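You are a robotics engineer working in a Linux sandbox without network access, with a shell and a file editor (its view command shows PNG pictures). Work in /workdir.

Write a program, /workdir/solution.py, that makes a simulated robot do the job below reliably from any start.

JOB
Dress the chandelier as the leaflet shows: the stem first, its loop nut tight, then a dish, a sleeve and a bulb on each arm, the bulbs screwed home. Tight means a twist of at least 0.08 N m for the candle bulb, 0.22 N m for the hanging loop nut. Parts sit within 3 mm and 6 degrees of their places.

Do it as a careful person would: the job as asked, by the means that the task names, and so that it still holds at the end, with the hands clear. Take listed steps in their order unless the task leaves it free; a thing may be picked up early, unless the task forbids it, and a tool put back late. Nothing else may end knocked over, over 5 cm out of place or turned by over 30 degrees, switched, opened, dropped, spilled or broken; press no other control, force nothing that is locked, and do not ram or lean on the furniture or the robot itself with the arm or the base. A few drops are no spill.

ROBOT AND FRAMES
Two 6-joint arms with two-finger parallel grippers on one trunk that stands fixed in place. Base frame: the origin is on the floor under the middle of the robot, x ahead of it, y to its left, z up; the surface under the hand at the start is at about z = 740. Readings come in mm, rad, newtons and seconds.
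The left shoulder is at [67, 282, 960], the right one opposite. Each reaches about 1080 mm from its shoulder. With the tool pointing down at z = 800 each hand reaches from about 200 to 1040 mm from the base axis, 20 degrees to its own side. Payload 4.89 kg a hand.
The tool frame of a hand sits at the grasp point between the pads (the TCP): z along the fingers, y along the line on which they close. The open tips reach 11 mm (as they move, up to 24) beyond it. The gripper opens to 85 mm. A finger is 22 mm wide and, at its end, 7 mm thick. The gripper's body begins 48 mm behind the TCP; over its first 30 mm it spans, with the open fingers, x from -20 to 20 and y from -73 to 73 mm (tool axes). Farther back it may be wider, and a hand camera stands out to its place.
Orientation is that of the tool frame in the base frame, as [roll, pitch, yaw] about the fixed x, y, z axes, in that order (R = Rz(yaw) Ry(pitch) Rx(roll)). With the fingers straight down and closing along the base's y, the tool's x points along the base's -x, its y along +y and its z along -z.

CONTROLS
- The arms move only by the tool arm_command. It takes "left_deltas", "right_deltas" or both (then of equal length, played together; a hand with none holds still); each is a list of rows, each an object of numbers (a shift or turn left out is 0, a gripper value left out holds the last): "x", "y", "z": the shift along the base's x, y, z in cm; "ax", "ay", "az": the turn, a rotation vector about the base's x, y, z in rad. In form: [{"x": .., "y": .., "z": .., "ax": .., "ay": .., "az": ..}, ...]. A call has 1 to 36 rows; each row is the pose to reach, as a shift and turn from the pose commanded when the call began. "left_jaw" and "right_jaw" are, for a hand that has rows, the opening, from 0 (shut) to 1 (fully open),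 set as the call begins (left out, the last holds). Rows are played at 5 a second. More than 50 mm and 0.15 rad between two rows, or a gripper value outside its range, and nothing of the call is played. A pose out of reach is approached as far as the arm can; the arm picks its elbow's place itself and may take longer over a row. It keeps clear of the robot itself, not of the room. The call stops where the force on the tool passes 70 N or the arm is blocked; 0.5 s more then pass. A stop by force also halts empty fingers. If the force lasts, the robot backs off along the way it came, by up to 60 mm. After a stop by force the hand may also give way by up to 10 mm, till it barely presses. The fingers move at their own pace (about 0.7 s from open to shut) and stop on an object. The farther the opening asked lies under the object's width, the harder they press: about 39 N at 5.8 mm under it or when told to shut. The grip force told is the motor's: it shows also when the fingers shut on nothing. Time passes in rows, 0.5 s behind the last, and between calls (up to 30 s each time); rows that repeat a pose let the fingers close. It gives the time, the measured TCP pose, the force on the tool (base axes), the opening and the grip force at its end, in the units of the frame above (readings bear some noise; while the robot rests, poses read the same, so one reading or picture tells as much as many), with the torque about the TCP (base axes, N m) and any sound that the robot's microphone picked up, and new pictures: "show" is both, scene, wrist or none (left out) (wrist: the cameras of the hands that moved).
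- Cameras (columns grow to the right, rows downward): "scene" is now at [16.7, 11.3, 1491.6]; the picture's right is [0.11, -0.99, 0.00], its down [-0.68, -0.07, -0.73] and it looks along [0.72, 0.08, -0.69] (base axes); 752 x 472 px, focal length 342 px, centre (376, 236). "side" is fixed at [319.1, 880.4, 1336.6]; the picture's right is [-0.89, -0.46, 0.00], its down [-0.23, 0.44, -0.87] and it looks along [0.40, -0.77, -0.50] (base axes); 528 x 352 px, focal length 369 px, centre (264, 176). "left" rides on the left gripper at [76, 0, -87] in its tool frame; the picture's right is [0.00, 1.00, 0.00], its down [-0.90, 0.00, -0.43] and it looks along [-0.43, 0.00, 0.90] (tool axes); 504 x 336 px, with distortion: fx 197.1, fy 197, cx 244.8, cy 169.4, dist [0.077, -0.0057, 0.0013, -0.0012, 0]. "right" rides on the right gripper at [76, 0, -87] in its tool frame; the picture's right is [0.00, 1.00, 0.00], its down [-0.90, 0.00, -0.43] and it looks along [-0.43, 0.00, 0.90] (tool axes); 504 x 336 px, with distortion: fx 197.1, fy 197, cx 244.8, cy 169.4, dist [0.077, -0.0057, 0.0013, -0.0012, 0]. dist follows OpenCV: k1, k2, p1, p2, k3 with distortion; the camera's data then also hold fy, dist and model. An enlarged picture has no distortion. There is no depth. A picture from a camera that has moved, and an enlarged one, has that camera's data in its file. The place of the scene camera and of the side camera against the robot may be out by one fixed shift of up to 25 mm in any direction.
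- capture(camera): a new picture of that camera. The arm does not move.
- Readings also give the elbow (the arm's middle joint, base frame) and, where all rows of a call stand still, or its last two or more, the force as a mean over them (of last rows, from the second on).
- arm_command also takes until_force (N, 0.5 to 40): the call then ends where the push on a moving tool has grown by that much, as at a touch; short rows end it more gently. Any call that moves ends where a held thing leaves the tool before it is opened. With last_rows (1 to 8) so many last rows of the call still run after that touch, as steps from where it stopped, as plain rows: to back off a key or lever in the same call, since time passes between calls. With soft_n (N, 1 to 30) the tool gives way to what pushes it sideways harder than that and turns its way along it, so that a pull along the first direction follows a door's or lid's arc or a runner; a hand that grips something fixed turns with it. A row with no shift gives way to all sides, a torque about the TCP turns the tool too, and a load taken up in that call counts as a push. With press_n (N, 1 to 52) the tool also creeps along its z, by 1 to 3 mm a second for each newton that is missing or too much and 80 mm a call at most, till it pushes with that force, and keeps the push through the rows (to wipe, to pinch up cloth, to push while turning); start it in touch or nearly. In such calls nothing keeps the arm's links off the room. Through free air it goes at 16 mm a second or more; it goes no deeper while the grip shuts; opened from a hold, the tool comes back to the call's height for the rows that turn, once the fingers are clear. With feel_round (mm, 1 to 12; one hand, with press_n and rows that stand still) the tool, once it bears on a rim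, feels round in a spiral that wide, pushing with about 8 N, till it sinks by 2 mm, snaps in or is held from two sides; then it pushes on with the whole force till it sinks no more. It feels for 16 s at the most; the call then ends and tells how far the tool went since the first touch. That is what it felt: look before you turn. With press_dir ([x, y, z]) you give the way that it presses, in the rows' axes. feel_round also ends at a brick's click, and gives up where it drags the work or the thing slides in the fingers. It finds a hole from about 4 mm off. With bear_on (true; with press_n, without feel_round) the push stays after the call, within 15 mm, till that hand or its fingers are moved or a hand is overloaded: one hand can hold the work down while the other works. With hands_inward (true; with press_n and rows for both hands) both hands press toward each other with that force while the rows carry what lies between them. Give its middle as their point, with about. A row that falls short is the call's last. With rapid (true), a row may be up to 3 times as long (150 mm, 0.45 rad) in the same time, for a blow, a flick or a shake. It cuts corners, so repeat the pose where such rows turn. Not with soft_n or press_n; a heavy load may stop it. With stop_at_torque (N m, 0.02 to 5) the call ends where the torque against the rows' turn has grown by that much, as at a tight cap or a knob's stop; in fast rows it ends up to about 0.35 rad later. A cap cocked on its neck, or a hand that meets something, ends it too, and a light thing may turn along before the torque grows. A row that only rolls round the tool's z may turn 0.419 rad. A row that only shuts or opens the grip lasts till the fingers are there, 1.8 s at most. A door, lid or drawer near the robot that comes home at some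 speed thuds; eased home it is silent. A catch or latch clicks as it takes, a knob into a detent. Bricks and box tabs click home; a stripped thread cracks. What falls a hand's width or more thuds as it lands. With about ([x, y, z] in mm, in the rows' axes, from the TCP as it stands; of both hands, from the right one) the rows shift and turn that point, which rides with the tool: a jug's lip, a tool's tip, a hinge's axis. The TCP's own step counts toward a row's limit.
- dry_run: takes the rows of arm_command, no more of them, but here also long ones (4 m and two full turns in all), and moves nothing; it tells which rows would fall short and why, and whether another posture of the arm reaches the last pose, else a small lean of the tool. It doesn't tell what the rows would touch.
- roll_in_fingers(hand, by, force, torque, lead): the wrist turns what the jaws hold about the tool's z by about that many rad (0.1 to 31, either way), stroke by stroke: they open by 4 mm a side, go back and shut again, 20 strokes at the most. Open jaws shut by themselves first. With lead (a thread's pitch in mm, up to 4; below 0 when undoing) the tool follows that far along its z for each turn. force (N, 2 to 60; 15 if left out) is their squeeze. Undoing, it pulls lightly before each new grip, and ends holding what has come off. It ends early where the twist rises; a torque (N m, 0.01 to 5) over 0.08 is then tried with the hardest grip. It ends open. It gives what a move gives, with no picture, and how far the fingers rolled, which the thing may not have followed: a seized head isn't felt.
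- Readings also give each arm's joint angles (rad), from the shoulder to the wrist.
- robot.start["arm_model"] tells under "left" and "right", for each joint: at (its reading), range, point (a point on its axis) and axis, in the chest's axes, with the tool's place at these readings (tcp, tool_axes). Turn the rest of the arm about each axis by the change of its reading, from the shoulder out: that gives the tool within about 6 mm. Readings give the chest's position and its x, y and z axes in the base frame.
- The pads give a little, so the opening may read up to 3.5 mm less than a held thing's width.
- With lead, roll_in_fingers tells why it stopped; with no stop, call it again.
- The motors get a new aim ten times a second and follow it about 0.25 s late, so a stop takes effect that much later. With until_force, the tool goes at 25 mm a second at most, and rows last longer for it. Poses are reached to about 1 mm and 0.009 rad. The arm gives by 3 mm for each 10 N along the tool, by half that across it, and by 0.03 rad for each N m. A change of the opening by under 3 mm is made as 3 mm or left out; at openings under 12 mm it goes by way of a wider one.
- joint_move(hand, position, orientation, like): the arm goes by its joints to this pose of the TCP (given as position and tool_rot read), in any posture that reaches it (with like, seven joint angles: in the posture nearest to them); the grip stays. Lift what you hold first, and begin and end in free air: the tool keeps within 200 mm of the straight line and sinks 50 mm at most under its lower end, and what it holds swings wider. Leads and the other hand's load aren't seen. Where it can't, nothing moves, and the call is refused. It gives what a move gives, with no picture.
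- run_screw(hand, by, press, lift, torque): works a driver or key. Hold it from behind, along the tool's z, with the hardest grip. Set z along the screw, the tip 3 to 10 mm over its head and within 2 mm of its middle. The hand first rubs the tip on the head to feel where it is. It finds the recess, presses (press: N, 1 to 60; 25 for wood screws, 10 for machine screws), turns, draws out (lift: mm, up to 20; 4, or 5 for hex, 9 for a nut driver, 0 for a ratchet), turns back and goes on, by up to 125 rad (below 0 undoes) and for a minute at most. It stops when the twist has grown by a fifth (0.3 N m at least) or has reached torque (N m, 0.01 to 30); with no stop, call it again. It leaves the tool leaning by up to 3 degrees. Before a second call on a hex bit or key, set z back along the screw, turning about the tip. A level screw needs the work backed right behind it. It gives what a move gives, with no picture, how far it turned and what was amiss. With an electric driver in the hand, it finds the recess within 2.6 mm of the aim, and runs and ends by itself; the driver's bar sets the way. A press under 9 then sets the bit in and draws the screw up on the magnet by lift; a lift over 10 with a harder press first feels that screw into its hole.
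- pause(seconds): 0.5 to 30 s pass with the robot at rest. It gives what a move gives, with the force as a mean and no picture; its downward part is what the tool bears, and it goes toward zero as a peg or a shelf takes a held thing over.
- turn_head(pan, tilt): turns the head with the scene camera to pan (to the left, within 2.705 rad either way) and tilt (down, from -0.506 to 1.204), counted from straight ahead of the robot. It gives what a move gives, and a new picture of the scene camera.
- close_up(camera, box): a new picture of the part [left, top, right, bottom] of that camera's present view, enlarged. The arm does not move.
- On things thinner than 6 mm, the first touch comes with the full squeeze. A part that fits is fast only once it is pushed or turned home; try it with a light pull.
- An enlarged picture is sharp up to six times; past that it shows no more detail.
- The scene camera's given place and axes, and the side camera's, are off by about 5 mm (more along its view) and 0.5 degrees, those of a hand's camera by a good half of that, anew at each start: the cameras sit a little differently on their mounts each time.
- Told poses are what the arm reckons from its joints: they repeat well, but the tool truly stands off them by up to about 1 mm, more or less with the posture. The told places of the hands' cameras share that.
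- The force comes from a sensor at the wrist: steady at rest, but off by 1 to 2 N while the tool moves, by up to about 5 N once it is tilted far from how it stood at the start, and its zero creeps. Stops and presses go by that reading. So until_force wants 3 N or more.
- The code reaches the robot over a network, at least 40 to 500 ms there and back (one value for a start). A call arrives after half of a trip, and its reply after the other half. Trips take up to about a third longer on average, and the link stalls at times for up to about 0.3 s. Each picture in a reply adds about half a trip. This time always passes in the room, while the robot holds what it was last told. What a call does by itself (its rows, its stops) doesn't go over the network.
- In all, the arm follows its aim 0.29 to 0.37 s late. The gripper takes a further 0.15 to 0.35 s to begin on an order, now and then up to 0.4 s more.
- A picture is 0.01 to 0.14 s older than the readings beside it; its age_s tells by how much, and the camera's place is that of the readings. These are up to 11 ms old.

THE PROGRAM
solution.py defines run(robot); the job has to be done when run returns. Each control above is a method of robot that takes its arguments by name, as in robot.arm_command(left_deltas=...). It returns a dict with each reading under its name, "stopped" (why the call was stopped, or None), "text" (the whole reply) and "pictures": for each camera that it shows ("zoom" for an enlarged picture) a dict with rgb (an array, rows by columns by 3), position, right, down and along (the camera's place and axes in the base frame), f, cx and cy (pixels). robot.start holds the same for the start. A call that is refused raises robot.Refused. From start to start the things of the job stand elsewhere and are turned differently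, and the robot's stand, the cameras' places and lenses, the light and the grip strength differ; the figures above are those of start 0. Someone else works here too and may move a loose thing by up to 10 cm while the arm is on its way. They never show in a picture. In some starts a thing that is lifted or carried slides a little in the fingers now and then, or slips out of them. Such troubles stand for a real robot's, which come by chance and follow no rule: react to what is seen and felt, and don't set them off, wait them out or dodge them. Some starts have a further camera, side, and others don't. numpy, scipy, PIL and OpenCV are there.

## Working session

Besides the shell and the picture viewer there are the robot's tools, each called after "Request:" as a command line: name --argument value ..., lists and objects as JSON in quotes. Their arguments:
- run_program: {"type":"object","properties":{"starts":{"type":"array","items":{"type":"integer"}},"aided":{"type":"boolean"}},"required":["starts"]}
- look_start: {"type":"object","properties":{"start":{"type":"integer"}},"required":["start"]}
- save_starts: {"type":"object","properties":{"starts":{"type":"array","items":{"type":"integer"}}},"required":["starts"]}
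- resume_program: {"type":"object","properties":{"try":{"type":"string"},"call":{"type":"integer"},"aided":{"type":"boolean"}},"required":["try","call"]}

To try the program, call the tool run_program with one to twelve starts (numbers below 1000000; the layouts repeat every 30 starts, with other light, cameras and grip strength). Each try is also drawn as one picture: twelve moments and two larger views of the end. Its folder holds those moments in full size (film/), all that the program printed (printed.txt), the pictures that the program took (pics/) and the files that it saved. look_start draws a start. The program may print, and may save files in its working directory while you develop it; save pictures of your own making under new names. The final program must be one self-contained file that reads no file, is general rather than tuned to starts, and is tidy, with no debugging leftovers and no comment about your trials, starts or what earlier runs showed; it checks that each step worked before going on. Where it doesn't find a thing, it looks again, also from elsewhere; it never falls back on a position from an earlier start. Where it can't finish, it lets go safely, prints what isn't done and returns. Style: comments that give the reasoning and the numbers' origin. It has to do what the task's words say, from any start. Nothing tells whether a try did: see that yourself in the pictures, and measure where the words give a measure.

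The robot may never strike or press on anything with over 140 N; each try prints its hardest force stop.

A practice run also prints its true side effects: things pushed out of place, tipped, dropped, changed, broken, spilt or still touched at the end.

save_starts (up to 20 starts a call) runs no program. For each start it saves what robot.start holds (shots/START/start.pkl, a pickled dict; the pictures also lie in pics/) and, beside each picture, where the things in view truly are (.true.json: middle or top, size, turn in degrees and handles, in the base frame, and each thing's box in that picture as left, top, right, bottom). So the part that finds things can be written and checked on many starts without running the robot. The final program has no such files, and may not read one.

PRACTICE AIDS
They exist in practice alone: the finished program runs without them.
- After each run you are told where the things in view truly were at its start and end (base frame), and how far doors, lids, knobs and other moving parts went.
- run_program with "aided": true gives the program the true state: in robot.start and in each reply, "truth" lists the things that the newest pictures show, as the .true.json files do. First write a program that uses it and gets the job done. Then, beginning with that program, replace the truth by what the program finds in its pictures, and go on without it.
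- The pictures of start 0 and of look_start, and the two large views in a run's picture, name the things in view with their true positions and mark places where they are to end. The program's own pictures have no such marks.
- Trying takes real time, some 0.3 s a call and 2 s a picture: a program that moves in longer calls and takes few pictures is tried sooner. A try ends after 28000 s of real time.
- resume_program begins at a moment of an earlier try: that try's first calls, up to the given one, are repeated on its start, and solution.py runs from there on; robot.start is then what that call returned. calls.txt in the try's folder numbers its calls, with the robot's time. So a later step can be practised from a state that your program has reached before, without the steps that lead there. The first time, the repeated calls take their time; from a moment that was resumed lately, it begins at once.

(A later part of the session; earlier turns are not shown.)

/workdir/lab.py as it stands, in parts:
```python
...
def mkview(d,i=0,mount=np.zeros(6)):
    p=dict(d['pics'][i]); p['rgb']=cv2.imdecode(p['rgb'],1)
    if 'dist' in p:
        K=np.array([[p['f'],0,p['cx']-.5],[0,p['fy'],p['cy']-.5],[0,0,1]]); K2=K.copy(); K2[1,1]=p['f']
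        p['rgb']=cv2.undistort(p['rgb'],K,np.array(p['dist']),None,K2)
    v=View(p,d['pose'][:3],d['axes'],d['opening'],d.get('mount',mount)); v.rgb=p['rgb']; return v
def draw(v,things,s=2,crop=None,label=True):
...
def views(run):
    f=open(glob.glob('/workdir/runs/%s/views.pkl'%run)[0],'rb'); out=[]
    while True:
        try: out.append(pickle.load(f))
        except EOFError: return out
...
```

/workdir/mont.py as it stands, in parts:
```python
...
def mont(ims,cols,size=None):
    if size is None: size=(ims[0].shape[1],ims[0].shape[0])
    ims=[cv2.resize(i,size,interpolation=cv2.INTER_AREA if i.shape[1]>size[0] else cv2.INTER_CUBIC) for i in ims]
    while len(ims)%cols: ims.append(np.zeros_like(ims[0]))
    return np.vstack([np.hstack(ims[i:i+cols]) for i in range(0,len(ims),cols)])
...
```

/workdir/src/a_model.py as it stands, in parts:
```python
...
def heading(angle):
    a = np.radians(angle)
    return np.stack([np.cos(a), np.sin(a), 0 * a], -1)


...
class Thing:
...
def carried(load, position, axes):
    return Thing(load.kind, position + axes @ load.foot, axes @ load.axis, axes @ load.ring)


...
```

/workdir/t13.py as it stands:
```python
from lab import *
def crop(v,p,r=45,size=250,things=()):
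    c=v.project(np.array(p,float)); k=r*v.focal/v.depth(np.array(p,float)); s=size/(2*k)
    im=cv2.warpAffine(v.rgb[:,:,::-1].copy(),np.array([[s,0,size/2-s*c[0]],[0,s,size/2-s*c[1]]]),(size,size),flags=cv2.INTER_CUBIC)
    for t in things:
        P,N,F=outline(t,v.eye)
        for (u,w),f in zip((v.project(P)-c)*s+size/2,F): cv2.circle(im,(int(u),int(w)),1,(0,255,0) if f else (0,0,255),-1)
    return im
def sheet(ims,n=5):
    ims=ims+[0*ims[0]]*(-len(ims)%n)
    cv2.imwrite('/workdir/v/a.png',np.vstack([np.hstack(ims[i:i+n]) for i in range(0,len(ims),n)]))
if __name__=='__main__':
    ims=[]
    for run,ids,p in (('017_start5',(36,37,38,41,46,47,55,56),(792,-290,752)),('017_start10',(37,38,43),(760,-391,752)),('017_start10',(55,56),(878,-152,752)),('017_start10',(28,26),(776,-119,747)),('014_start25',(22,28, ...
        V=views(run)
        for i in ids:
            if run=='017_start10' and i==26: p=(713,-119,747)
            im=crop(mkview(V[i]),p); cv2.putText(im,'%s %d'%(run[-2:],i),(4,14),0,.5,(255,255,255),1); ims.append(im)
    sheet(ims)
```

```bash
cd /workdir; cat > ev.sh <<'EOF'
#!/bin/sh
# ev.sh RUN FROM_CK TO_CK : short event log
grep -E "^[0-9]+ " runs/$1/printed.txt | awk "/== CK $2/{p=1} /== CK $3/{p=0} p" | grep -vE "parts|calib|is not in the fingers| after " | sed -E 's/row.s line, as far along as the tool got/stop/; s/stopped in row.*//; s/\[\[\[.*//; s/ +/ /g' | cut -c1-${4:-150}
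EOF
chmod +x ev.sh; for s in 12 14 15 16; do echo "== $s"; grep -E "FAILED|TROUBLE|DROPPED" runs/018_start$s/printed.txt | grep -v "not in the fingers" | cut -c1-90 | awk '{k=$2 $3 $4 $5 $6; if(k!=l) print; l=k}'; done; echo; ./ev.sh 018_start16 16 19 170 | grep -v "== CK" | head -70
```

```text
== 12
210 DROPPED nut[ 810.5 -331.2  739.7] s0.00 ring152,0
477 DROPPED sleeve[889.8 291.3 747.2] s0.00
597 DROPPED sleeve[950.3 386.6 747.3] s0.00
743 DROPPED bulb[ 888.9 -358.6  743.8] s0.00
880 DROPPED bulb[ 948.7 -326.9  743.9] s0.00
== 14
218 DROPPED nut[ 805.7 -311.4  739.9] s0.00 ring112,0
526 TROUBLE the nut could not be taken []
1734 FAILED nut the nut could not be taken
1948 DROPPED sleeve[889.6 355.5 747.6] s0.00
2054 DROPPED sleeve[950.6 387.2 747.5] s0.00
2102 TROUBLE the left hand did not get to its place: stopped in row 15 (left hand): the ar
2136 FAILED sleeve the left hand did not get to its place: stopped in row 4 (left hand): t
2251 DROPPED bulb[ 889.2 -294.3  743.9] s0.00
2472 DROPPED bulb[ 950.3 -326.2  743.9] s0.00
== 15
218 DROPPED nut[ 798.2 -343.   739.7] s0.00 ring146,0
536 DROPPED sleeve[889.2 354.1 747.4] s0.00
665 DROPPED sleeve[949.7 322.7 747.3] s0.00
886 DROPPED bulb[ 889.  -359.3  744.2] s0.00
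1021 DROPPED bulb[ 949.6 -263.8  743.9] s0.00
1650 TROUBLE the bulb could not be taken []
4056 FAILED bulb the bulb could not be taken
== 16
214 DROPPED nut[ 811.6 -301.6  739.9] s0.00 ring88,0
585 DROPPED sleeve[891.2 290.1 747.3] s0.00
717 DROPPED sleeve[951.2 324.5 747.7] s0.00
993 DROPPED bulb[ 890.1 -358.4  744.1] s0.00
1151 TROUBLE the bulb does not go on [[[881.8 149.3 952.9 354.3  48.9], 32.40, None]]
1537 DROPPED bulb[ 951.4 -326.5  743.9] s0.00

972 plan bulb[ 890.1 -358.4 744.1] s0.89 right [50. 40.] [0. 0.] 8.55
985 shut 72 bulb[ 891. -358.3 743.8] s0.99 [-0.3 -0.2 0.3] w 33.20 43.3
993 DROPPED bulb[ 890.1 -358.4 744.1] s0.00
996 inspect 73 [bulb[ 950. -263.5 744.4] s0.91, bulb[ 890.3 -295.5 744.2] s0.89, bulb[ 950.1 -327.1 744.3] s0.89, bulb[ 828.8 -367.2 758.7] s0.59 brg-99 slope-1]
996 plan bulb[ 890.3 -295.5 744.2] s0.89 right [15. 40.] [0. 0.] 8.55
1045 shut 74 bulb[ 890.9 -294.6 743.9] s1.00 [ 0.1 -0.3 -0.2] w 32.80 42.9
1063 beside 75 az 355.00 9.00 held [-9.1 0.9 -0.4] [ 9.3 -0.7] 0.77 0.29 target [0.3 0.2] 0.85 w 32.80
1068 down -0.07 of 6.60 [-0.4 0. ] [ 0.3 -2.1 -1.1] w 32.80 stop
1070 down 0.03 of 6.60 [-0.4 0. ] [ 0.1 -2.4 -1. ] w 32.80 stop
1088 feel -0.07 [ 1. -2.4] [ 0.9 -0.2 5.5] None t: 1088.1
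1089 down -0.07 of 6.60 [-0. -2.7] [-0.3 -1.5 -0.2] w 32.80 stop
1093 beside 76 az 355.00 9.00 held [ 0.1 0.3 -0.2] [0.2 0.3] 0.81 0.81 target [0.1 0.3] 0.83 w 32.80
1099 down 0.37 of 6.60 [-0.2 -0.3] [ 0. -1.4 -1.5] w 32.80 stop
1100 down 0.27 of 6.60 [ 0.2 -0.3] [ 0.1 -1.7 -0.9] w 32.80 stop
1118 feel 0.27 [ 1. -3.3] [ 0.2 -0.6 5.6] None t: 1118.4
1120 down 0.07 of 6.60 [ 1.2 -3.2] [-0.7 -1.8 0.2] w 32.40 stop
1123 beside 77 az 355.00 9.00 held [-0.2 0.3 0.5] [0. 0.4] 0.81 0.81 target [0.1 0.3] 0.85 w 32.40
1129 down -0.05 of 6.60 [-0.1 -0.1] [-0.1 -2. -1.3] w 32.40 stop
1130 down 0.05 of 6.60 [-0.6 -0.6] [ 0.1 -1.7 -0.6] w 32.40 stop
1148 feel -0.05 [0.5 1.4] [-2.2 -0.3 5.4] None t: 1148.4
1150 down -0.35 of 6.60 [1.4 1. ] [-0.6 -2.3 -0.2] w 32.40 stop
1151 TROUBLE the bulb does not go on 
1173 set down bulb[ 881.8 -297.2 744.4] s0.00 brg17 slope80 [ 0.1 -0.7 0.1]
1178 inspect 78 [bulb[ 891.8 -295.2 743.9] s0.93, bulb[ 950.6 -326.6 744.2] s0.91, bulb[ 950.5 -263.1 744.2] s0.91, bulb[ 829.5 -367.3 761.1] s0.69 brg-100 slope-4]
1178 plan bulb[ 891.8 -295.2 743.9] s0.93 right [15. 40.] [0. 0.] 8.55
1222 shut 79 bulb[ 891.5 -294.9 743.9] s1.00 [0.2 0. 0.3] w 32.00 42.7
1240 beside 80 az 355.00 9.00 held [-9.8 1.3 0.1] [ 9.5 -0.6] 0.78 0.30 target [0.3 0.4] 0.86 w 31.60
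1245 down 0.13 of 6.60 [-0.7 0.1] [ 0.1 -2.2 -1.1] w 32.00 stop
1247 down 0.03 of 6.60 [0. 0.2] [-0.2 -1.7 -1.7] w 31.60 stop
1264 feel 0.33 [-2. -2.] [ 0.8 -3.3 4.7] None t: 1264.8
1266 down 0.43 of 6.60 [-2.5 -1.9] [-0.3 -2.1 -0.1] w 32.00 stop
1270 beside 81 az 355.00 9.00 held [ 0.2 -0.6 -0.2] [0.3 0.3] 0.81 0.81 target [-0. 0.1] 0.84 w 32.00
1275 down 0.29 of 6.60 [0.3 0.3] [ 0. -2.6 -0.7] w 32.00 stop
1277 down 0.39 of 6.60 [0. 0.5] [ 0.1 -2. -1. ] w 32.00 stop
1294 feel 0.79 [-2.1 -2. ] [ 1. -2.6 3.7] None t: 1294.8
1296 down 0.59 of 6.60 [-2.6 -1.7] [ 0.2 -2.1 -0.9] w 32.00 stop
1300 beside 82 az 355.00 9.00 held [0.1 0. 0.1] [-0.1 0.3] 0.82 0.82 target [-0. 0.2] 0.83 w 32.00
1305 down 0.41 of 6.60 [-0.2 -0.2] [ 0. -2. -1.] w 32.00 stop
1307 down 0.51 of 6.60 [-0.5 -0.3] [ 0.3 -1.9 -0.9] w 32.00 stop
1325 feel 0.41 [ 1.1 -2.9] [1.3 0.2 5.3] None t: 1325.0
1326 down 0.31 of 6.60 [ 0.8 -2.8] [-0.2 -2.3 -0.8] w 31.60 stop
1328 TROUBLE the bulb does not go on 
1349 set down bulb[ 882.6 -298.1 743.8] s0.00 brg17 slope80 [ 0.6 -0.5 0.2]
1355 inspect 83 [bulb[ 891.4 -294.9 743.9] s0.93, bulb[ 950.3 -326.4 744.2] s0.91, bulb[ 950.2 -262.9 744.2] s0.91, bulb[ 829.8 -367. 760.4] s0.69 brg-100 slope-3]
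1355 plan bulb[ 891.4 -294.9 743.9] s0.93 right [15. 40.] [0. 0.] 8.55
1400 shut 84 bulb[ 891.5 -294.9 743.9] s1.00 [-0. -0.3 -0.2] w 32.00 42.8
1418 beside 85 az 355.00 9.00 held [-9.8 0.9 0.2] [ 9.6 -0.5] 0.77 0.29 target [0.2 0.3] 0.84 w 32.00
1423 down 0.07 of 6.60 [ 0.1 -0.5] [ 0. -1.9 -1.4] w 32.00 stop
1425 down 0.07 of 6.60 [-0.3 -0.3] [-0.2 -2.5 -1. ] w 31.60 stop
1443 feel 0.37 [-0.2 1.8] [-1.6 -2.6 6.3] None t: 1443.1
1444 down 0.17 of 6.60 [0.3 2.1] [-0.9 -2.4 0.3] w 31.60 stop
1448 beside 86 az 355.00 9.00 held [ 0.3 -0.2 -0.4] [-0. 0.5] 0.81 0.81 target [-0.2 0.2] 0.83 w 31.60
1454 down 0.42 of 6.60 [-0.2 -0.1] [ 0.1 -2.5 -1. ] w 31.60 stop
1455 down 0.52 of 6.60 [-0.6 0.1] [ 0.1 -2.2 -1. ] w 31.60 stop
1464 feel 7.12 [-5.7 -1.4] [-0.1 -1.9 -1.1] 
1466 down 7.22 of 6.60 [-6.5 -1.2] [-1. -2.8 -1.6] w 31.60 stop
1469 SOUND thud, thud
1469 plan bulb[ 950.4 -263. 743.9] s0.91 right [285. 35.] [0. 0.] 9.70
1491 shut 88 bulb[ 951.4 -263.3 743.8] s1.00 [ 0.1 0.4 -0.6] w 32.40 42.3
1507 beside 89 az 40.00 12.00 held [1. 0.8 0.2] [-0.6 0.2] 0.69 0.69 target [-0.2 -0.7] 0.85 w 32.40
1513 down 6.30 of 6.60 [0.4 0.8] [0.4 1.6 0. ] w 32.80 stop
1516 plan bulb[ 951.4 -326.5 743.9] s0.96 right [85. 35.] [0. 0.] 11.70
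1530 shut 91 bulb[ 950.8 -326.6 743.8] s1.00 [ 0.3 -1. 0.5] w 33.20 41.6
1537 DROPPED bulb[ 951.4 -326.5 743.9] s0.00
1541 inspect 92 [bulb[ 952.2 -263.7 784.2] s0.64 brg99 slope-5]
1572 inspect 93 [bulb[ 949. -264.9 783.7] s0.75 brg97 slope-5, bulb[ 828.1 -367. 755.8] s0.68 brg-99 slope1]
1572 plan bulb[ 828.1 -367. 755.8] s0.68 brg-99 slope1 right [260. -43.7] [0. 0.] 8.80
1625 shut 94 bulb[ 829.3 -369.6 757.9] s0.87 brg-100 slope-1 [-0.5 -0. 0.5] w 32.80 43.0
1637 beside 95 az 55.00 12.00 held [1.8 1.8 1.1] [0.5 0.3] 0.75 0.75 target [0.4 0.5] 0.58 w 32.80
1643 down -1.07 of 6.60 [-0. -0.] [ 0.8 -0.1 1. ] w 32.80 stop
```

```bash
cd /workdir && grep -E "^14(6|7)[0-9] " runs/018_start16/printed.txt | cut -c1-120; cat > t18.py <<'EOF'
from t14 import *
V=views('018_start16'); ims=[]
for i in (75,76,87):
    d=V[i]; v=mkview(d); th=[]
    if d['load']: th.append(carried(Thing(**d['load']),d['pose'][:3],d['axes']))
    th.append(Thing('sleeve',np.array([878.6,148.9,824.])))
    ims.append(draw(v,th,1,label=False)); print(i,d['pose'].round(1))
V=views('017_start9'); d=V[169]; v=mkview(d); l=dict(d['load']); l['ring']=heading(float(l.pop('loop'))); ims.append(draw(v,[carried(Thing(**l),d['pose'][:3],d['axes'])],1,label=False)); print(d['pose'].round(1))
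cv2.imwrite('v/a.png',mont(ims,2,(620,413)))
EOF
python3 t18.py
```

```text
1464 feel 7.12 [-5.7 -1.4] [-0.1 -1.9 -1.1] stopped in row 2 (right hand): it sank and bears again, or is held from two 
1466 down 7.22 of 6.60 [-6.5 -1.2] [-1.  -2.8 -1.6] w 31.60 row's line, as far along as the tool got
1469 SOUND thud, thud
1469 after 87 [-3.5  0.7 -0.6] 0.54
1469 == CK 17 378
1469 plan bulb[ 950.4 -263.   743.9] s0.91 right [285.  35.] [0. 0.] 9.70
75 [827.  154.  952.3 355.   40. ]
76 [819.  154.1 953.7 355.   49.5]
87 [874.6 148.2 981.9 355.   48.7]
[827.3 153.3 952.  355.   35.2]
```

View /workdir/v/a.png

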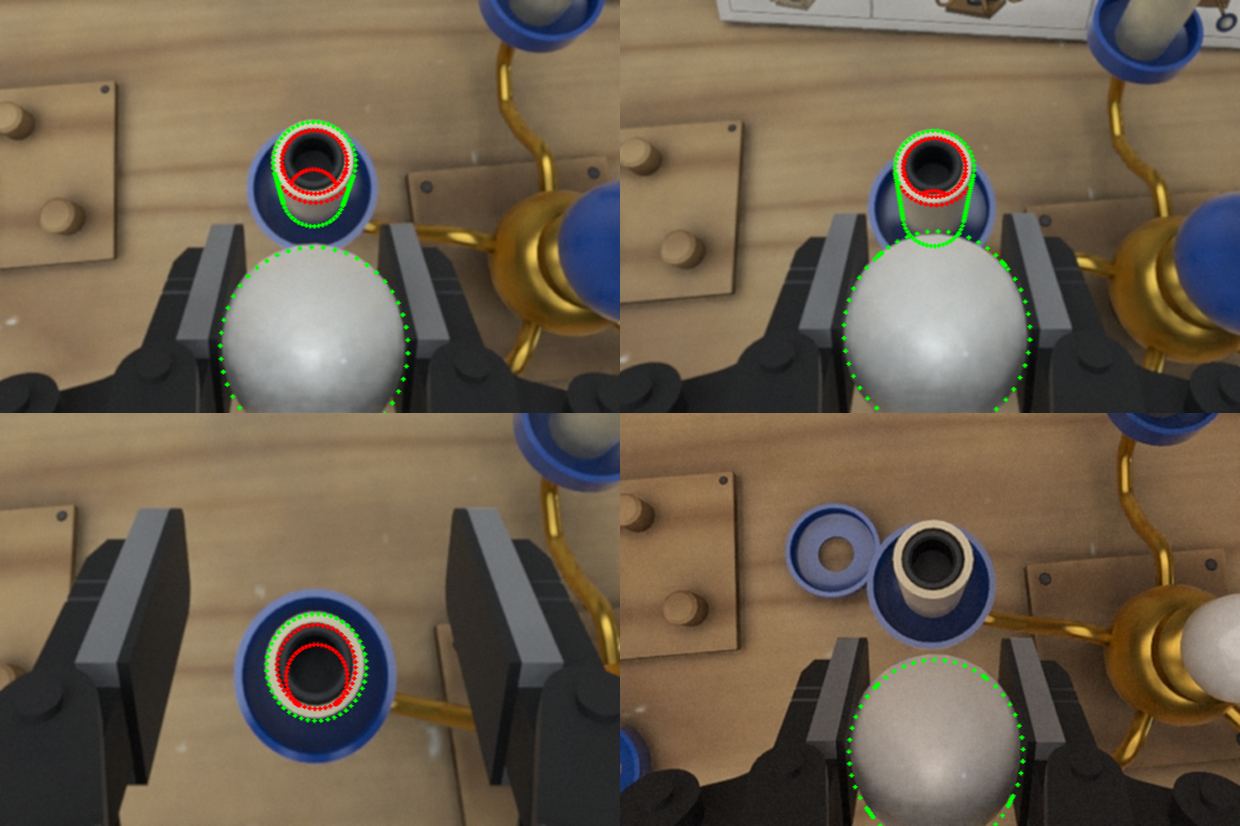

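```bash
cd /workdir && ls && wc -l src/* && cat build.sh && cat src/a_model.py
```

```text
__pycache__
build.sh
core0.py
e1.py
ed.py
ev.sh
exp.py
geo.py
kin.py
lab.py
mock.py
mont.py
pics
resume.sh
runs
s1.py
sheet.py
shots
show8.py
solution.py
src
src_v1
src_v2
start0
t1.py
t10.py
t11.py
t12.py
t13.py
t14.py
t15.py
t16.py
t17.py
t18.py
t2.py
t3.py
t4.py
t5.py
t6.py
t7.py
t8.py
t9.py
truth.py
v
  488 src/a_model.py
  231 src/b_vision.py
  188 src/c_bench.py
  451 src/d_job.py
   38 src/dev0.py
   53 src/dev1.py
   19 src/dev2.py
   26 src/dev3.py
   13 src/dev4.py
   49 src/devlog.py
   18 src/drop.py
    2 src/main.py
 1576 total
#!/bin/sh
cd /workdir/src; cat a_model.py b_vision.py c_bench.py $(ls d_*.py 2>/dev/null) devlog.py "$@" > ../solution.py; python3 -m py_compile ../solution.py
import itertools
from dataclasses import dataclass, field, replace

import cv2
import numpy as np
from scipy import ndimage, optimize
from scipy.spatial.transform import Rotation

UP = np.array([0.0, 0.0, 1.0])
TABLE = 740.0  # the bench top, as the task gives it

# ---------------------------------------------------------------------------
# The things. Lengths are mm, measured in enlarged side views; angles are degrees.
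# ---------------------------------------------------------------------------

# Everything is a turned shape: half its section as (radius, height over its foot), anticlockwise.
SECTIONS = {
    'collar': [(5.5, 0), (21.7, 0), (21.7, 9), (17, 13), (11, 15), (5.5, 15)],
    'vase': [(5.5, 0), (14, 0), (22, 7), (26.3, 18), (26.1, 25), (21, 35), (13, 44), (12.5, 50), (14.9, 55), (5.5, 55)],
    'bead': [(5.5, 0), (11, 0), (18, 6), (20.7, 14), (20.7, 21), (18, 29), (11, 35), (5.5, 35)],
    'crown': [(5.5, 0), (16, 0), (26.5, 5.5), (27.1, 15), (5.5, 15)],
    'nut': [(0, 0), (13.8, 0), (13.8, 17), (8, 25), (0, 25)],
    'dish': [(11, 0), (26, 0), (28.1, 3), (28.1, 16), (25.3, 16), (25.3, 4), (11, 3)],
    'sleeve': [(0, 0), (14, 0), (14, 60), (11, 60), (11, 2), (0, 2)],  # dark inside, so as good as closed
    'bulb': [(0, 0), (3.5, 0), (6.5, 4), (6.5, 16.5), (9, 16.5), (13.2, 26), (16, 35), (17, 50), (16.5, 60),
             (13, 75), (7, 88), (0, 94)],
    'socket': [(0, 0), (10.1, 0), (10.1, 65.7), (7.4, 65.7), (7.4, 47.5), (0, 47.5)],
    'rod': [(0, 0), (5, 0), (5, 130.5), (4, 130.5), (4, 133), (0, 133)],
    'tip': [(0, 0), (5, 0), (5, 10.5), (4, 10.5), (4, 13), (0, 13)],  # the rod's thread, which no part covers
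    'ball': [(0, 0), (20, 3), (31, 12), (35, 22), (31, 32), (20, 41), (0, 44)],
    'loop': [(12.6, -3.3), (16.4, 0), (12.6, 3.3), (9.2, 0)],
}
SECTIONS = {kind: np.array(points, float) for kind, points in SECTIONS.items()}
RADIUS = {kind: section[:, 0].max() for kind, section in SECTIONS.items()}
HEIGHT = {kind: section[:, 1].max() for kind, section in SECTIONS.items()}
LOOP_HEIGHT = 35.0  # the middle of the ring on the nut
COLOUR = {'collar': 'brass', 'vase': 'blue', 'bead': 'white', 'crown': 'brass', 'nut': 'brass', 'dish': 'blue',
          'sleeve': 'cream', 'bulb': 'white', 'socket': 'black', 'ball': 'brass'}
COLOURED_FROM = {'bulb': 24}  # a bulb's cap is metal
# Where the pads take each part: at its widest; a sleeve near its top, so that they stay over the dish.
GRIP_HEIGHT = {'collar': 6, 'vase': 22, 'bead': 17.5, 'crown': 10, 'nut': 9, 'dish': 10, 'sleeve': 52, 'bulb': 52}
# The frame, over the bench: five sockets on a circle round the rod.
ARM_RADIUS, SOCKET_FOOT, ROD_FOOT, BALL_FOOT = 125.0, 78.6, 80.0, 36.0
SOCKET_TOP = SOCKET_FOOT + HEIGHT['socket']
# Sleeves and bulbs wait in racks; their feet are this far over the bench.
RACK_FOOT, RACK_TOP = {'sleeve': 8.0, 'bulb': 3.5}, {'sleeve': 8.0, 'bulb': 21.0}
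# Parts that can topple, and the slopes at which their shapes let them lie; two of them have like ends.
SLOPES = {'vase': (0, -20), 'bead': (0,), 'nut': (0, -18), 'sleeve': (0,), 'bulb': (-12, 0, 12)}
LIKE_ENDS = ('bead', 'sleeve')


def heading(angle):
    a = np.radians(angle)
    return np.stack([np.cos(a), np.sin(a), 0 * a], -1)


def bearing(vector):
    return np.degrees(np.arctan2(vector[1], vector[0]))


def unit(v):
    return v / np.linalg.norm(v, axis=-1, keepdims=True)


@dataclass(eq=False)
class Thing:
    kind: str
    foot: np.ndarray  # the middle of its underside
    axis: np.ndarray = field(default_factory=UP.copy)
    ring: np.ndarray = field(default_factory=lambda: heading(0.0))  # across the axis, in the plane of the nut's ring
    score: float = 0.0

    def at(self, height):
        return self.foot + height * self.axis

    @property
    def middle(self):
        return self.at(HEIGHT[self.kind] / 2)

    @property
    def upright(self):
        return self.axis[2] > 0.9

    @property
    def lowest(self):
        return max(TABLE, self.underside())

    def underside(self):
        return min(piece.foot[2] + (SECTIONS[piece.kind] @ [-np.hypot(*piece.axis[:2]), piece.axis[2]]).min()
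                   for piece in self.pieces())

    def like(self, other):
        """Whether this is the other one, within 6 mm and 15 degrees."""
        along = abs(self.axis @ other.axis) if self.kind in LIKE_ENDS else self.axis @ other.axis
        return self.kind == other.kind and np.linalg.norm((self.middle - other.middle)[:2]) < 6 and along > 0.966

    def flipped(self):
        return replace(self, foot=self.at(HEIGHT[self.kind]), axis=-self.axis)

    def turned(self, vector, pivot):
        """The thing turned about a point by a rotation vector in degrees."""
        turn = Rotation.from_rotvec(vector, degrees=True).as_matrix()
        return replace(self, foot=pivot + turn @ (self.foot - pivot), axis=turn @ self.axis, ring=turn @ self.ring)

    def pieces(self):
        if self.kind != 'nut':
            return [self]
        return [self, Thing('loop', self.at(LOOP_HEIGHT), unit(np.cross(self.axis, self.ring)))]

    def core(self):
        """Its middle if it stands, or else points along the inner part of its axis."""
        shares = np.array([[0.5]]) if self.upright else np.linspace(0.2, 0.8, 7)[:, None]
        return self.at(shares * (HEIGHT[self.kind] + 25 * (self.kind == 'nut' and not self.upright)))

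    def balls(self):
        """Spheres (x, y, z, radius) that fill the thing, for when it is carried."""
        radius, height = RADIUS[self.kind], HEIGHT[self.kind] + 25 * (self.kind == 'nut')
        if height > 2 * radius - 10:
            return np.array([[*self.at(h), radius] for h in np.linspace(radius - 3, height - radius + 3, 4)])
        rim = (radius - 6) * heading(np.arange(0, 360, 30.0))
        return np.c_[self.at(height / 2) + rim, np.full(len(rim), height / 2)]

    def posts(self):
        """Upright cylinders (x, y, radius, bottom, top) that enclose the thing."""
        x, y, z = self.foot
        if not self.upright:
            return [(*b[:2], b[3], b[2] - b[3], b[2] + b[3]) for b in self.balls()]
        slabs = {'bulb': [(17, 68), (14, 82), (9, 94)], 'vase': [(27, 35), (21, 44), (14.5, 55)],
                 'nut': [(16, 51)]}.get(self.kind, [(RADIUS[self.kind], HEIGHT[self.kind])])
        return [(x, y, radius, z, z + top) for radius, top in slabs]


def resting(kind, place, fallen):
    """The ways in which a part may stand at a place and, once one has fallen, those in which it may lie there."""
    things = [Thing(kind, np.r_[place[:2], TABLE + RACK_FOOT.get(kind, 0)], ring=heading(angle))
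              for angle in np.arange(0, 180 if kind == 'nut' else 1, 30.0)]
    if fallen and kind in SLOPES:
        if kind == 'sleeve':
            things.append(Thing(kind, np.r_[place[:2], TABLE]))
        angles = np.arange(0, 180 if kind in LIKE_ENDS else 360, 20.0)
        rolls = (0, -40, 40) if kind == 'nut' else (0,)
        for floor, slope, angle, roll in itertools.product({0, RACK_TOP.get(kind, 0)}, SLOPES[kind], angles, rolls):
            if not (slope and roll):  # a nut tips toward its ring only where that lies flat
                axis = unit(heading(angle) + np.tan(np.radians(slope)) * UP)
                thing = Thing(kind, np.r_[place[:2], 0] - HEIGHT[kind] / 2 * axis, axis, heading(angle + 90))
                thing = thing.turned(roll * axis, thing.foot)
                things.append(replace(thing, foot=thing.foot + (TABLE + floor - thing.underside()) * UP))
    return things


def board(points, margin):
    """The corners of a board that reaches by the margin beyond these points."""
    middle, size, angle = cv2.minAreaRect(np.array([point[:2] for point in points], 'f4'))
    return cv2.boxPoints((middle, tuple(np.array(size) + 2 * margin), angle))


def slab(points, margin, top):
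    """Cylinders along the rim of such a board."""
    corners = board(points, margin - 10)
    rim = [np.linspace(a, b, int(np.linalg.norm(b - a) / 15) + 1, endpoint=False)
           for a, b in zip(corners, np.roll(corners, 1, 0))]
    return [(x, y, 11, TABLE, top) for x, y in np.concatenate(rim)]


@dataclass
class Frame:
    base: np.ndarray  # where the rod's axis meets the bench
    yaw: float

    def rod(self):
        return Thing('rod', self.base + ROD_FOOT * UP)

    def socket(self, arm):
        return Thing('socket', self.base + ARM_RADIUS * heading(self.yaw + 72.0 * arm) + SOCKET_FOOT * UP)

    def posts(self):
        """The frame without its rod and sockets: the ball on its stand, and each arm's tube and cup."""
        x, y, z = self.base
        posts = [(x, y, 35, z, z + ROD_FOOT)]
        tube = [(45, 6, 43, 60), (60, 7, 45, 62), (75, 8, 35, 58), (90, 8, 20, 45), (105, 8, 18, 32),
                (117, 7, 22, 45), (125, 6, 30, 64), (125, 11, 62, 70), (125, 17, 69, SOCKET_FOOT)]
        for arm in range(5):
            for out, radius, bottom, top in tube:
                posts.append((*(self.base + out * heading(self.yaw + 72.0 * arm))[:2], radius, z + bottom, z + top))
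        return posts

    def surroundings(self):
        """The bench (set low, since the fingers work just over it), the frame's 120 mm plate and the leaflet's slope."""
        x, y, z = self.base
        corners = self.base + 50 * np.sqrt(2) * heading(self.yaw + np.arange(45, 360, 90.0))
        posts = [(x, y, 2000, z - 50, z - 12), *slab(corners, 10, z + 12)]
        # The leaflet may stand close behind the far arm, and leans back by 25 degrees or more.
        return posts + [(x + ARM_RADIUS + 25 + 0.47 * h + 1500, y, 1500, z + h, z + h + 30) for h in range(0, 330, 30)]


# ---------------------------------------------------------------------------
# The hand. A pose is (x, y, z, azimuth, tilt): the jaws close along a level line, the camera is on
# the side that the azimuth names, and the fingers lean that way by the tilt.
# ---------------------------------------------------------------------------

CAMERA = np.array([76.0, 0.0, -87.0])  # in the tool's frame
CAMERA_AXES = np.array([[0, 1, 0], [-0.9, 0, -0.43], [-0.43, 0, 0.9]])
PAD_HALF_WIDTH, PAD_LENGTH, FULL_OPENING = 11.0, 37.5, 85.0


def tool_axes(pose):
    pose = np.asarray(pose, float)
    h, t = heading(pose[..., 3]), np.radians(pose[..., 4:5])
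    x, z = h * np.cos(t) + UP * np.sin(t), h * np.sin(t) - UP * np.cos(t)
    return np.stack([x, np.cross(z, x), z], -1)


def shifted(pose, up=0.0, ahead=0.0):
    return np.r_[pose[:3] + up * UP + ahead * heading(pose[3]), pose[3:]]


def fingertip(opening):
    """How far the tips reach beyond the TCP: the fingers swing forward as they close."""
    return float(np.interp(opening, [0, 30, 44, 56, 70, 85], [24, 23.5, 22.5, 20.5, 17, 11]))


def hand_balls(opening):
    """Spheres (x, y, z, radius) in the tool's frame that fill the gripper, from enlarged pictures of it."""
    tip, half = fingertip(opening), opening / 2
    side = [(x, half + 4, tip - back, 4) for x in (-7, 0, 7) for back in (4.5, 12, 20, 28, 35)]
    side += [(0, half + 7, tip - back, 7) for back in (18, 30)]
    for s in np.linspace(0, 1, 4):
        side += [(x, half + 6 + s * (7 - half), tip - 44 - s * (36 + tip), 8) for x in (-12, 12)]
        side += [(x, half + 23 + s * (37 - half), tip - 48 - s * (30 + tip), 8) for x in (-7, 7)]
    side += [(-10, 12, -58, 10), (10, 12, -58, 10), (0, 24, -78, 20), (-42, 10, -92, 17), (-42, 10, -108, 17)]
    middle = [(81, 0, -98, 19), (52, 0, -110, 10)] + [(0, 0, -back, 39) for back in range(125, 243, 29)]
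    middle += [(*(30 * heading(a))[:2], -106, 9) for a in range(0, 360, 45)]
    return np.array(side + [(x, -y, z, r) for x, y, z, r in side] + middle, float)


def grip_pose(thing, azimuth, tilt):
    """The pose in which the middle of the pads lies on the part, with their corners just off what it rests on."""
    sin, cos = abs(np.sin(np.radians(tilt))), np.cos(np.radians(tilt))
    tip, point = fingertip(2 * RADIUS[thing.kind]), thing.at(GRIP_HEIGHT[thing.kind])
    depth = max(0, thing.lowest + tip * cos + PAD_HALF_WIDTH * sin + 1 - point[2])
    nearest = (depth * sin - PAD_HALF_WIDTH) / cos
    farthest = min((depth * sin + PAD_HALF_WIDTH) / cos, (tip - depth * cos) / max(sin, 1e-6))
    return shifted(np.r_[point, azimuth, tilt], depth, -np.sign(tilt) * (nearest + farthest) / 2)


def load_of(thing, position, axes):
    """A held thing in the tool's frame."""
    return Thing(thing.kind, (thing.foot - position) @ axes, thing.axis @ axes, thing.ring @ axes)


def carrying(load, foot, azimuths):
    """For each azimuth, the pose in which the held thing stands upright with its foot there."""
    poses = np.zeros((np.size(azimuths), 5))
    poses[:, 3], poses[:, 4] = azimuths, np.degrees(np.arctan2(load.axis[0], -load.axis[2]))
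    poses[:, :3] = foot - tool_axes(poses) @ load.foot
    return poses


def carried(load, position, axes):
    return Thing(load.kind, position + axes @ load.foot, axes @ load.axis, axes @ load.ring)


def gaps(balls, posts):
    """The least distance from each set of spheres (sets, n, 4) to any upright cylinder."""
    low, high = balls[..., :3].min((0, 1)) - 110, balls[..., :3].max((0, 1)) + 110
    posts = posts[(posts[:, :2] + posts[:, 2:3] > low[:2]).all(1) & (posts[:, :2] - posts[:, 2:3] < high[:2]).all(1)]
    if not len(posts):
        return np.full(len(balls), 60.0)
    x, y, z, radius = (balls[..., i, None].astype('f4') for i in range(4))
    px, py, pr, bottom, top = posts.T.astype('f4')
    out, over = np.sqrt((x - px) ** 2 + (y - py) ** 2) - pr, np.maximum(bottom - z, z - top)
    distance = np.sqrt(np.maximum(out, 0) ** 2 + np.maximum(over, 0) ** 2) + np.minimum(np.maximum(out, over), 0)
    return (distance - radius).min((1, 2))


def between(way, step=15.0, turn=8.0):
    """Poses along straight lines through the given ones."""
    poses = [way[0]]
    for a, b in zip(way, way[1:]):
        count = int(max(np.linalg.norm((b - a)[:3]) / step, np.abs(b - a)[3:].max() / turn)) + 1
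        poses += list(np.linspace(a, b, count + 1)[1:])
    return np.array(poses)


class Trouble(Exception):
    """A step did not work; the caller looks again and tries anew."""


class Hand:
    MAX_ROWS = 36

    def __init__(self, robot, name):
        self.robot, self.name = robot, name
        self.side = 1 if name == 'left' else -1
        self.reading = robot.start
        self.load = None  # what it holds, in the tool's frame
        self.mount = np.zeros(6)  # how its camera sits off the told place
        self.aim = self.position, self.axes  # rows count from the pose last commanded, which no reading tells
        self.azimuths = -self.side * np.arange(-30, 356, 5.0)  # from ahead, by way of inward, once round
        model = robot.start['arm_model'][name]
        chest = np.array(robot.start['chest axes']).T
        point = np.array(model['point']) @ chest.T + robot.start['chest position']
        axis = np.array(model['axis']) @ chest.T
        tcp = chest @ model['tcp'] + robot.start['chest position']
        self.shoulder = point[0]
        self.arm_length = sum(np.linalg.norm(np.cross(point[j] - point[i], axis[1])) for i, j in ((1, 3), (3, 4)))
        self.wrist_aside = (point[6] - point[0]) @ axis[1]
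        self.wrist_step = (point[6] - point[4]) @ axis[5] * np.sign((point[6] - point[4]) @ axis[5])
        self.tool_length = abs((tcp - point[5]) @ axis[6])

    # -- readings

    def read(self, what):
        return np.array(self.reading[f'{self.name}_{what}'], float)

    @property
    def position(self):
        return self.read('position')

    @property
    def axes(self):
        return Rotation.from_euler('xyz', self.read('tool_rot')).as_matrix()

    @property
    def opening(self):
        return float(self.read('gripper_width'))

    @property
    def pose(self):
        """The aim. Its azimuth is counted on from the arm's own heading, so as never to pass the last joint's end."""
        position, axes = self.aim
        azimuth = bearing(axes[:, 1]) + 90
        pose = np.r_[position, azimuth, np.degrees(np.arctan2(axes[:, 2] @ heading(azimuth), -axes[2, 2]))]
        plane = self.wrist(pose)[0]
        pose[3] = plane - self.side * ((self.side * (plane - azimuth)) % 360)
        return pose

    def held(self):
        return carried(self.load, self.position, self.axes)

    def has_load(self):
        """The pads give, so the opening reads up to 3.5 mm under the part's width; some parts have corners."""
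        return -5 < self.opening - 2 * RADIUS[self.load.kind] < 4.5

    def holds(self, thing):
        self.load = load_of(thing, self.position, self.axes)

    def twist(self):
        """The torque against a clockwise turn about the upright through the TCP, with the sensor's bias."""
        return self.read('ft_torque')[2]

    def look(self, point, zoom):
        """An enlarged picture round the point."""
        picture = self.robot.close_up(camera=self.name, box=self.box(point, zoom))['pictures']['zoom']
        return View(picture, self.position, self.axes, self.opening, self.mount)

    def box(self, point, zoom):
        lens = self.robot.start['pictures'][self.name]
        right, down, along = CAMERA_AXES @ ((point - self.position) @ self.axes - CAMERA)
        whole = np.array(lens['rgb'].shape[1::-1])
        size = whole / zoom
        corner = [lens['cx'], lens['cy']] + lens['f'] * np.array([right, down]) / along - size / 2
        corner = np.clip(corner, 0, whole - size)
        return [int(edge) for edge in (*corner, *(corner + size))]

    # -- what the arm can do

    def wrist(self, poses):
        """Heading of the arm's plane, that plane's normal, the wrist's middle and the axis of the fifth joint."""
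        along = tool_axes(poses)[..., 2]
        middle = poses[..., :3] - self.tool_length * along
        x, y = middle[..., 0] - self.shoulder[0], middle[..., 1] - self.shoulder[1]
        plane = np.degrees(np.arctan2(y, x) - np.arcsin(self.wrist_aside / np.hypot(x, y)))
        normal = heading(plane + 90)
        return plane, normal, middle, unit(np.cross(along, normal))

    def reaches(self, poses, spare=6.0):
        """Whether the elbow stays bent and the last joint stays off its ends (they are 5 degrees off the plane)."""
        plane, normal, middle, fifth = self.wrist(poses)
        span = np.linalg.norm(np.cross(middle - self.wrist_step * fifth - self.shoulder, normal), axis=-1)
        turned = self.side * (plane - poses[..., 3])
        roll = np.degrees(np.arccos(np.clip((tool_axes(poses)[..., 0] * fifth).sum(-1), -1, 1)))
        return (span < self.arm_length - spare) & (turned > 0) & (turned < 360) & (roll > min(14, 5 + 3 * spare))

    def clearance(self, poses, posts, opening, load=None):
        """For each pose, the least gap between these cylinders and the hand, the wrist and a carried thing."""
        balls = hand_balls(opening)
        if load:
            filling = Thing(load.kind, np.zeros(3)).balls()
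            upright = Rotation.align_vectors([load.axis], [UP])[0]
            balls = np.r_[balls, np.c_[load.foot + upright.apply(filling[:, :3]), filling[:, 3]]]
        centres = poses[:, None, :3] + np.einsum('pij,bj->pbi', tool_axes(poses), balls[:, :3])
        _, normal, middle, fifth = self.wrist(poses)
        # The wrist's housings are about 84 mm thick and hang low behind a leaning hand.
        wrist = np.stack([middle - out * fifth + aside * self.side * normal for out, aside in
                          ((-20, 0), (50, 0), (122, 0), (100, 45), (100, 90), (100, 130))], 1)
        radii = np.r_[balls[:, 3], np.full(wrist.shape[1], 43.0)]
        centres = np.concatenate([centres, wrist], 1)
        return gaps(np.dstack([centres, np.tile(radii, (len(poses), 1))]), posts)

    def room(self, ways, posts, opening, load=None, spare=6.0):
        """For each way (ways, poses, 5), the least gap along it; far below zero where the arm cannot follow it."""
        room = np.full(len(ways), -99.0)
        able = self.reaches(ways, spare).all(1)
        if able.any():
            room[able] = self.clearance(ways[able].reshape(-1, 5), posts, opening, load).reshape(able.sum(), -1).min(1)
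        return room

    # -- moving

    def play(self, poses, opening=None, **options):
        """Run through the poses, one a row. Returns why the robot stopped, or None."""
        if opening is not None:
            options[f'{self.name}_jaw'] = float(np.clip(opening / FULL_OPENING, 0, 1))
        for first in range(0, len(poses), self.MAX_ROWS):
            part = np.array(poses[first:first + self.MAX_ROWS])
            turns = Rotation.from_matrix(tool_axes(part) @ self.aim[1].T).as_rotvec()
            steps = np.c_[(part[:, :3] - self.aim[0]) / 10, turns]
            options[f'{self.name}_deltas'] = [dict(zip(('x', 'y', 'z', 'ax', 'ay', 'az'), row)) for row in steps.tolist()]
            try:
                self.reading = self.robot.arm_command(**options)
            except self.robot.Refused as refusal:
                raise Trouble(f'the robot refused a move: {refusal}') from refusal
            if self.reading['stopped'] or 'press_n' in options:
                self.aim = self.position, self.axes
            else:
                # The arm rests up to a millimetre off its aim; only an offset that lasts is one of the aim itself.
                # While the jaws clamp something fixed or the hand bears on something, it is that which holds it off.
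                position, axes = part[-1, :3], tool_axes(part[-1])
                free = (self.load is not None or self.read('grip_force') < 5) and np.linalg.norm(self.read('wrist_force')) < 12
                share = free * (0.25 if np.linalg.norm(self.position - position) < 2 else 0.8)
                turn = Rotation.from_matrix(self.axes @ axes.T).as_rotvec()
                self.aim = position + share * (self.position - position), Rotation.from_rotvec(share * turn).as_matrix() @ axes
            if self.reading['stopped']:
                break
        return self.reading['stopped']

    def move(self, *way, step=40.0, turn=7.5, wait=0, settle=1, **options):
        """Straight lines through the poses, begun and ended with half steps so that the corners stay sharp."""
        here = self.pose
        poses = [here] * wait
        for goal in way:
            change = goal - here
            angle = np.hypot(*change[3:])
            length = max(np.linalg.norm(change[:3]) / step, angle / turn)
            if length > 1:
                weights = np.r_[0.5, np.ones(int(np.ceil(length - 1))), 0.5]
                poses += [here + share * change for share in np.cumsum(weights) / weights.sum()]
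            elif length > 0.01:
                poses.append(goal)
            here = goal
        return self.play(poses + [here] * max(settle, not poses), **options)

    def route(self, goal, posts, opening, margin=20.0):
        """The shortest clear way up, across (perhaps by a detour) and down."""
        start = self.pose
        ends = self.clearance(np.array([start, goal]), posts, opening, self.load)
        options = []
        for rise, aside, back in itertools.product(range(0, 241, 30), (0, -70, 70, -140, 140), (0, 50)):
            height = max(start[2], goal[2]) + rise
            first, last = shifted(start, height - start[2]), shifted(goal, height - goal[2])
            for pose, end in ((first, start), (last, goal)):
                if pose[2] > end[2] + 1:  # at full stretch the hand can rise only if it also draws in
                    pose[:2] -= back * unit(pose[:2] - self.shoulder[:2])
            via = (first + last) / 2
            via[:2] += aside * unit(np.cross(UP, (last - first)[:3] + 1e-3))[:2]
            # Far out, a leaning hand cannot turn round; near the shoulder it can.
            near = [np.r_[600, self.side * (300 + aside), height, -self.side * np.clip(-self.side * end[3], 20, 310), 10]
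                    for end in (start, goal)]
            for middle in ([via] * (aside != 0), near):
                way = [start, first, *middle, last, goal]
                options.append((sum(np.linalg.norm((b - a)[:3]) for a, b in zip(way, way[1:])) + back, way))
        best = None
        for _, way in sorted(options, key=lambda option: option[0]):
            poses = between(way, 20.0, 12.0)
            if not self.reaches(poses[1:], spare=2.0).all():
                continue
            # The ends may be tight; the room asked for grows with the distance from them.
            wanted = np.minimum.reduce([np.full(len(poses), margin)] + [
                gap - 2 + 0.08 * np.linalg.norm(poses[:, :3] - end[:3], axis=1) for gap, end in zip(ends, (start, goal))])
            short = (wanted - self.clearance(poses, posts, opening, self.load)).max()
            if short <= 0:
                return way[1:]
            if best is None or short < best[0]:
                best = short, way[1:]
        if best is None or best[0] > 8:
            raise Trouble(f'no clear way for the {self.name} hand')
        return best[1]
```

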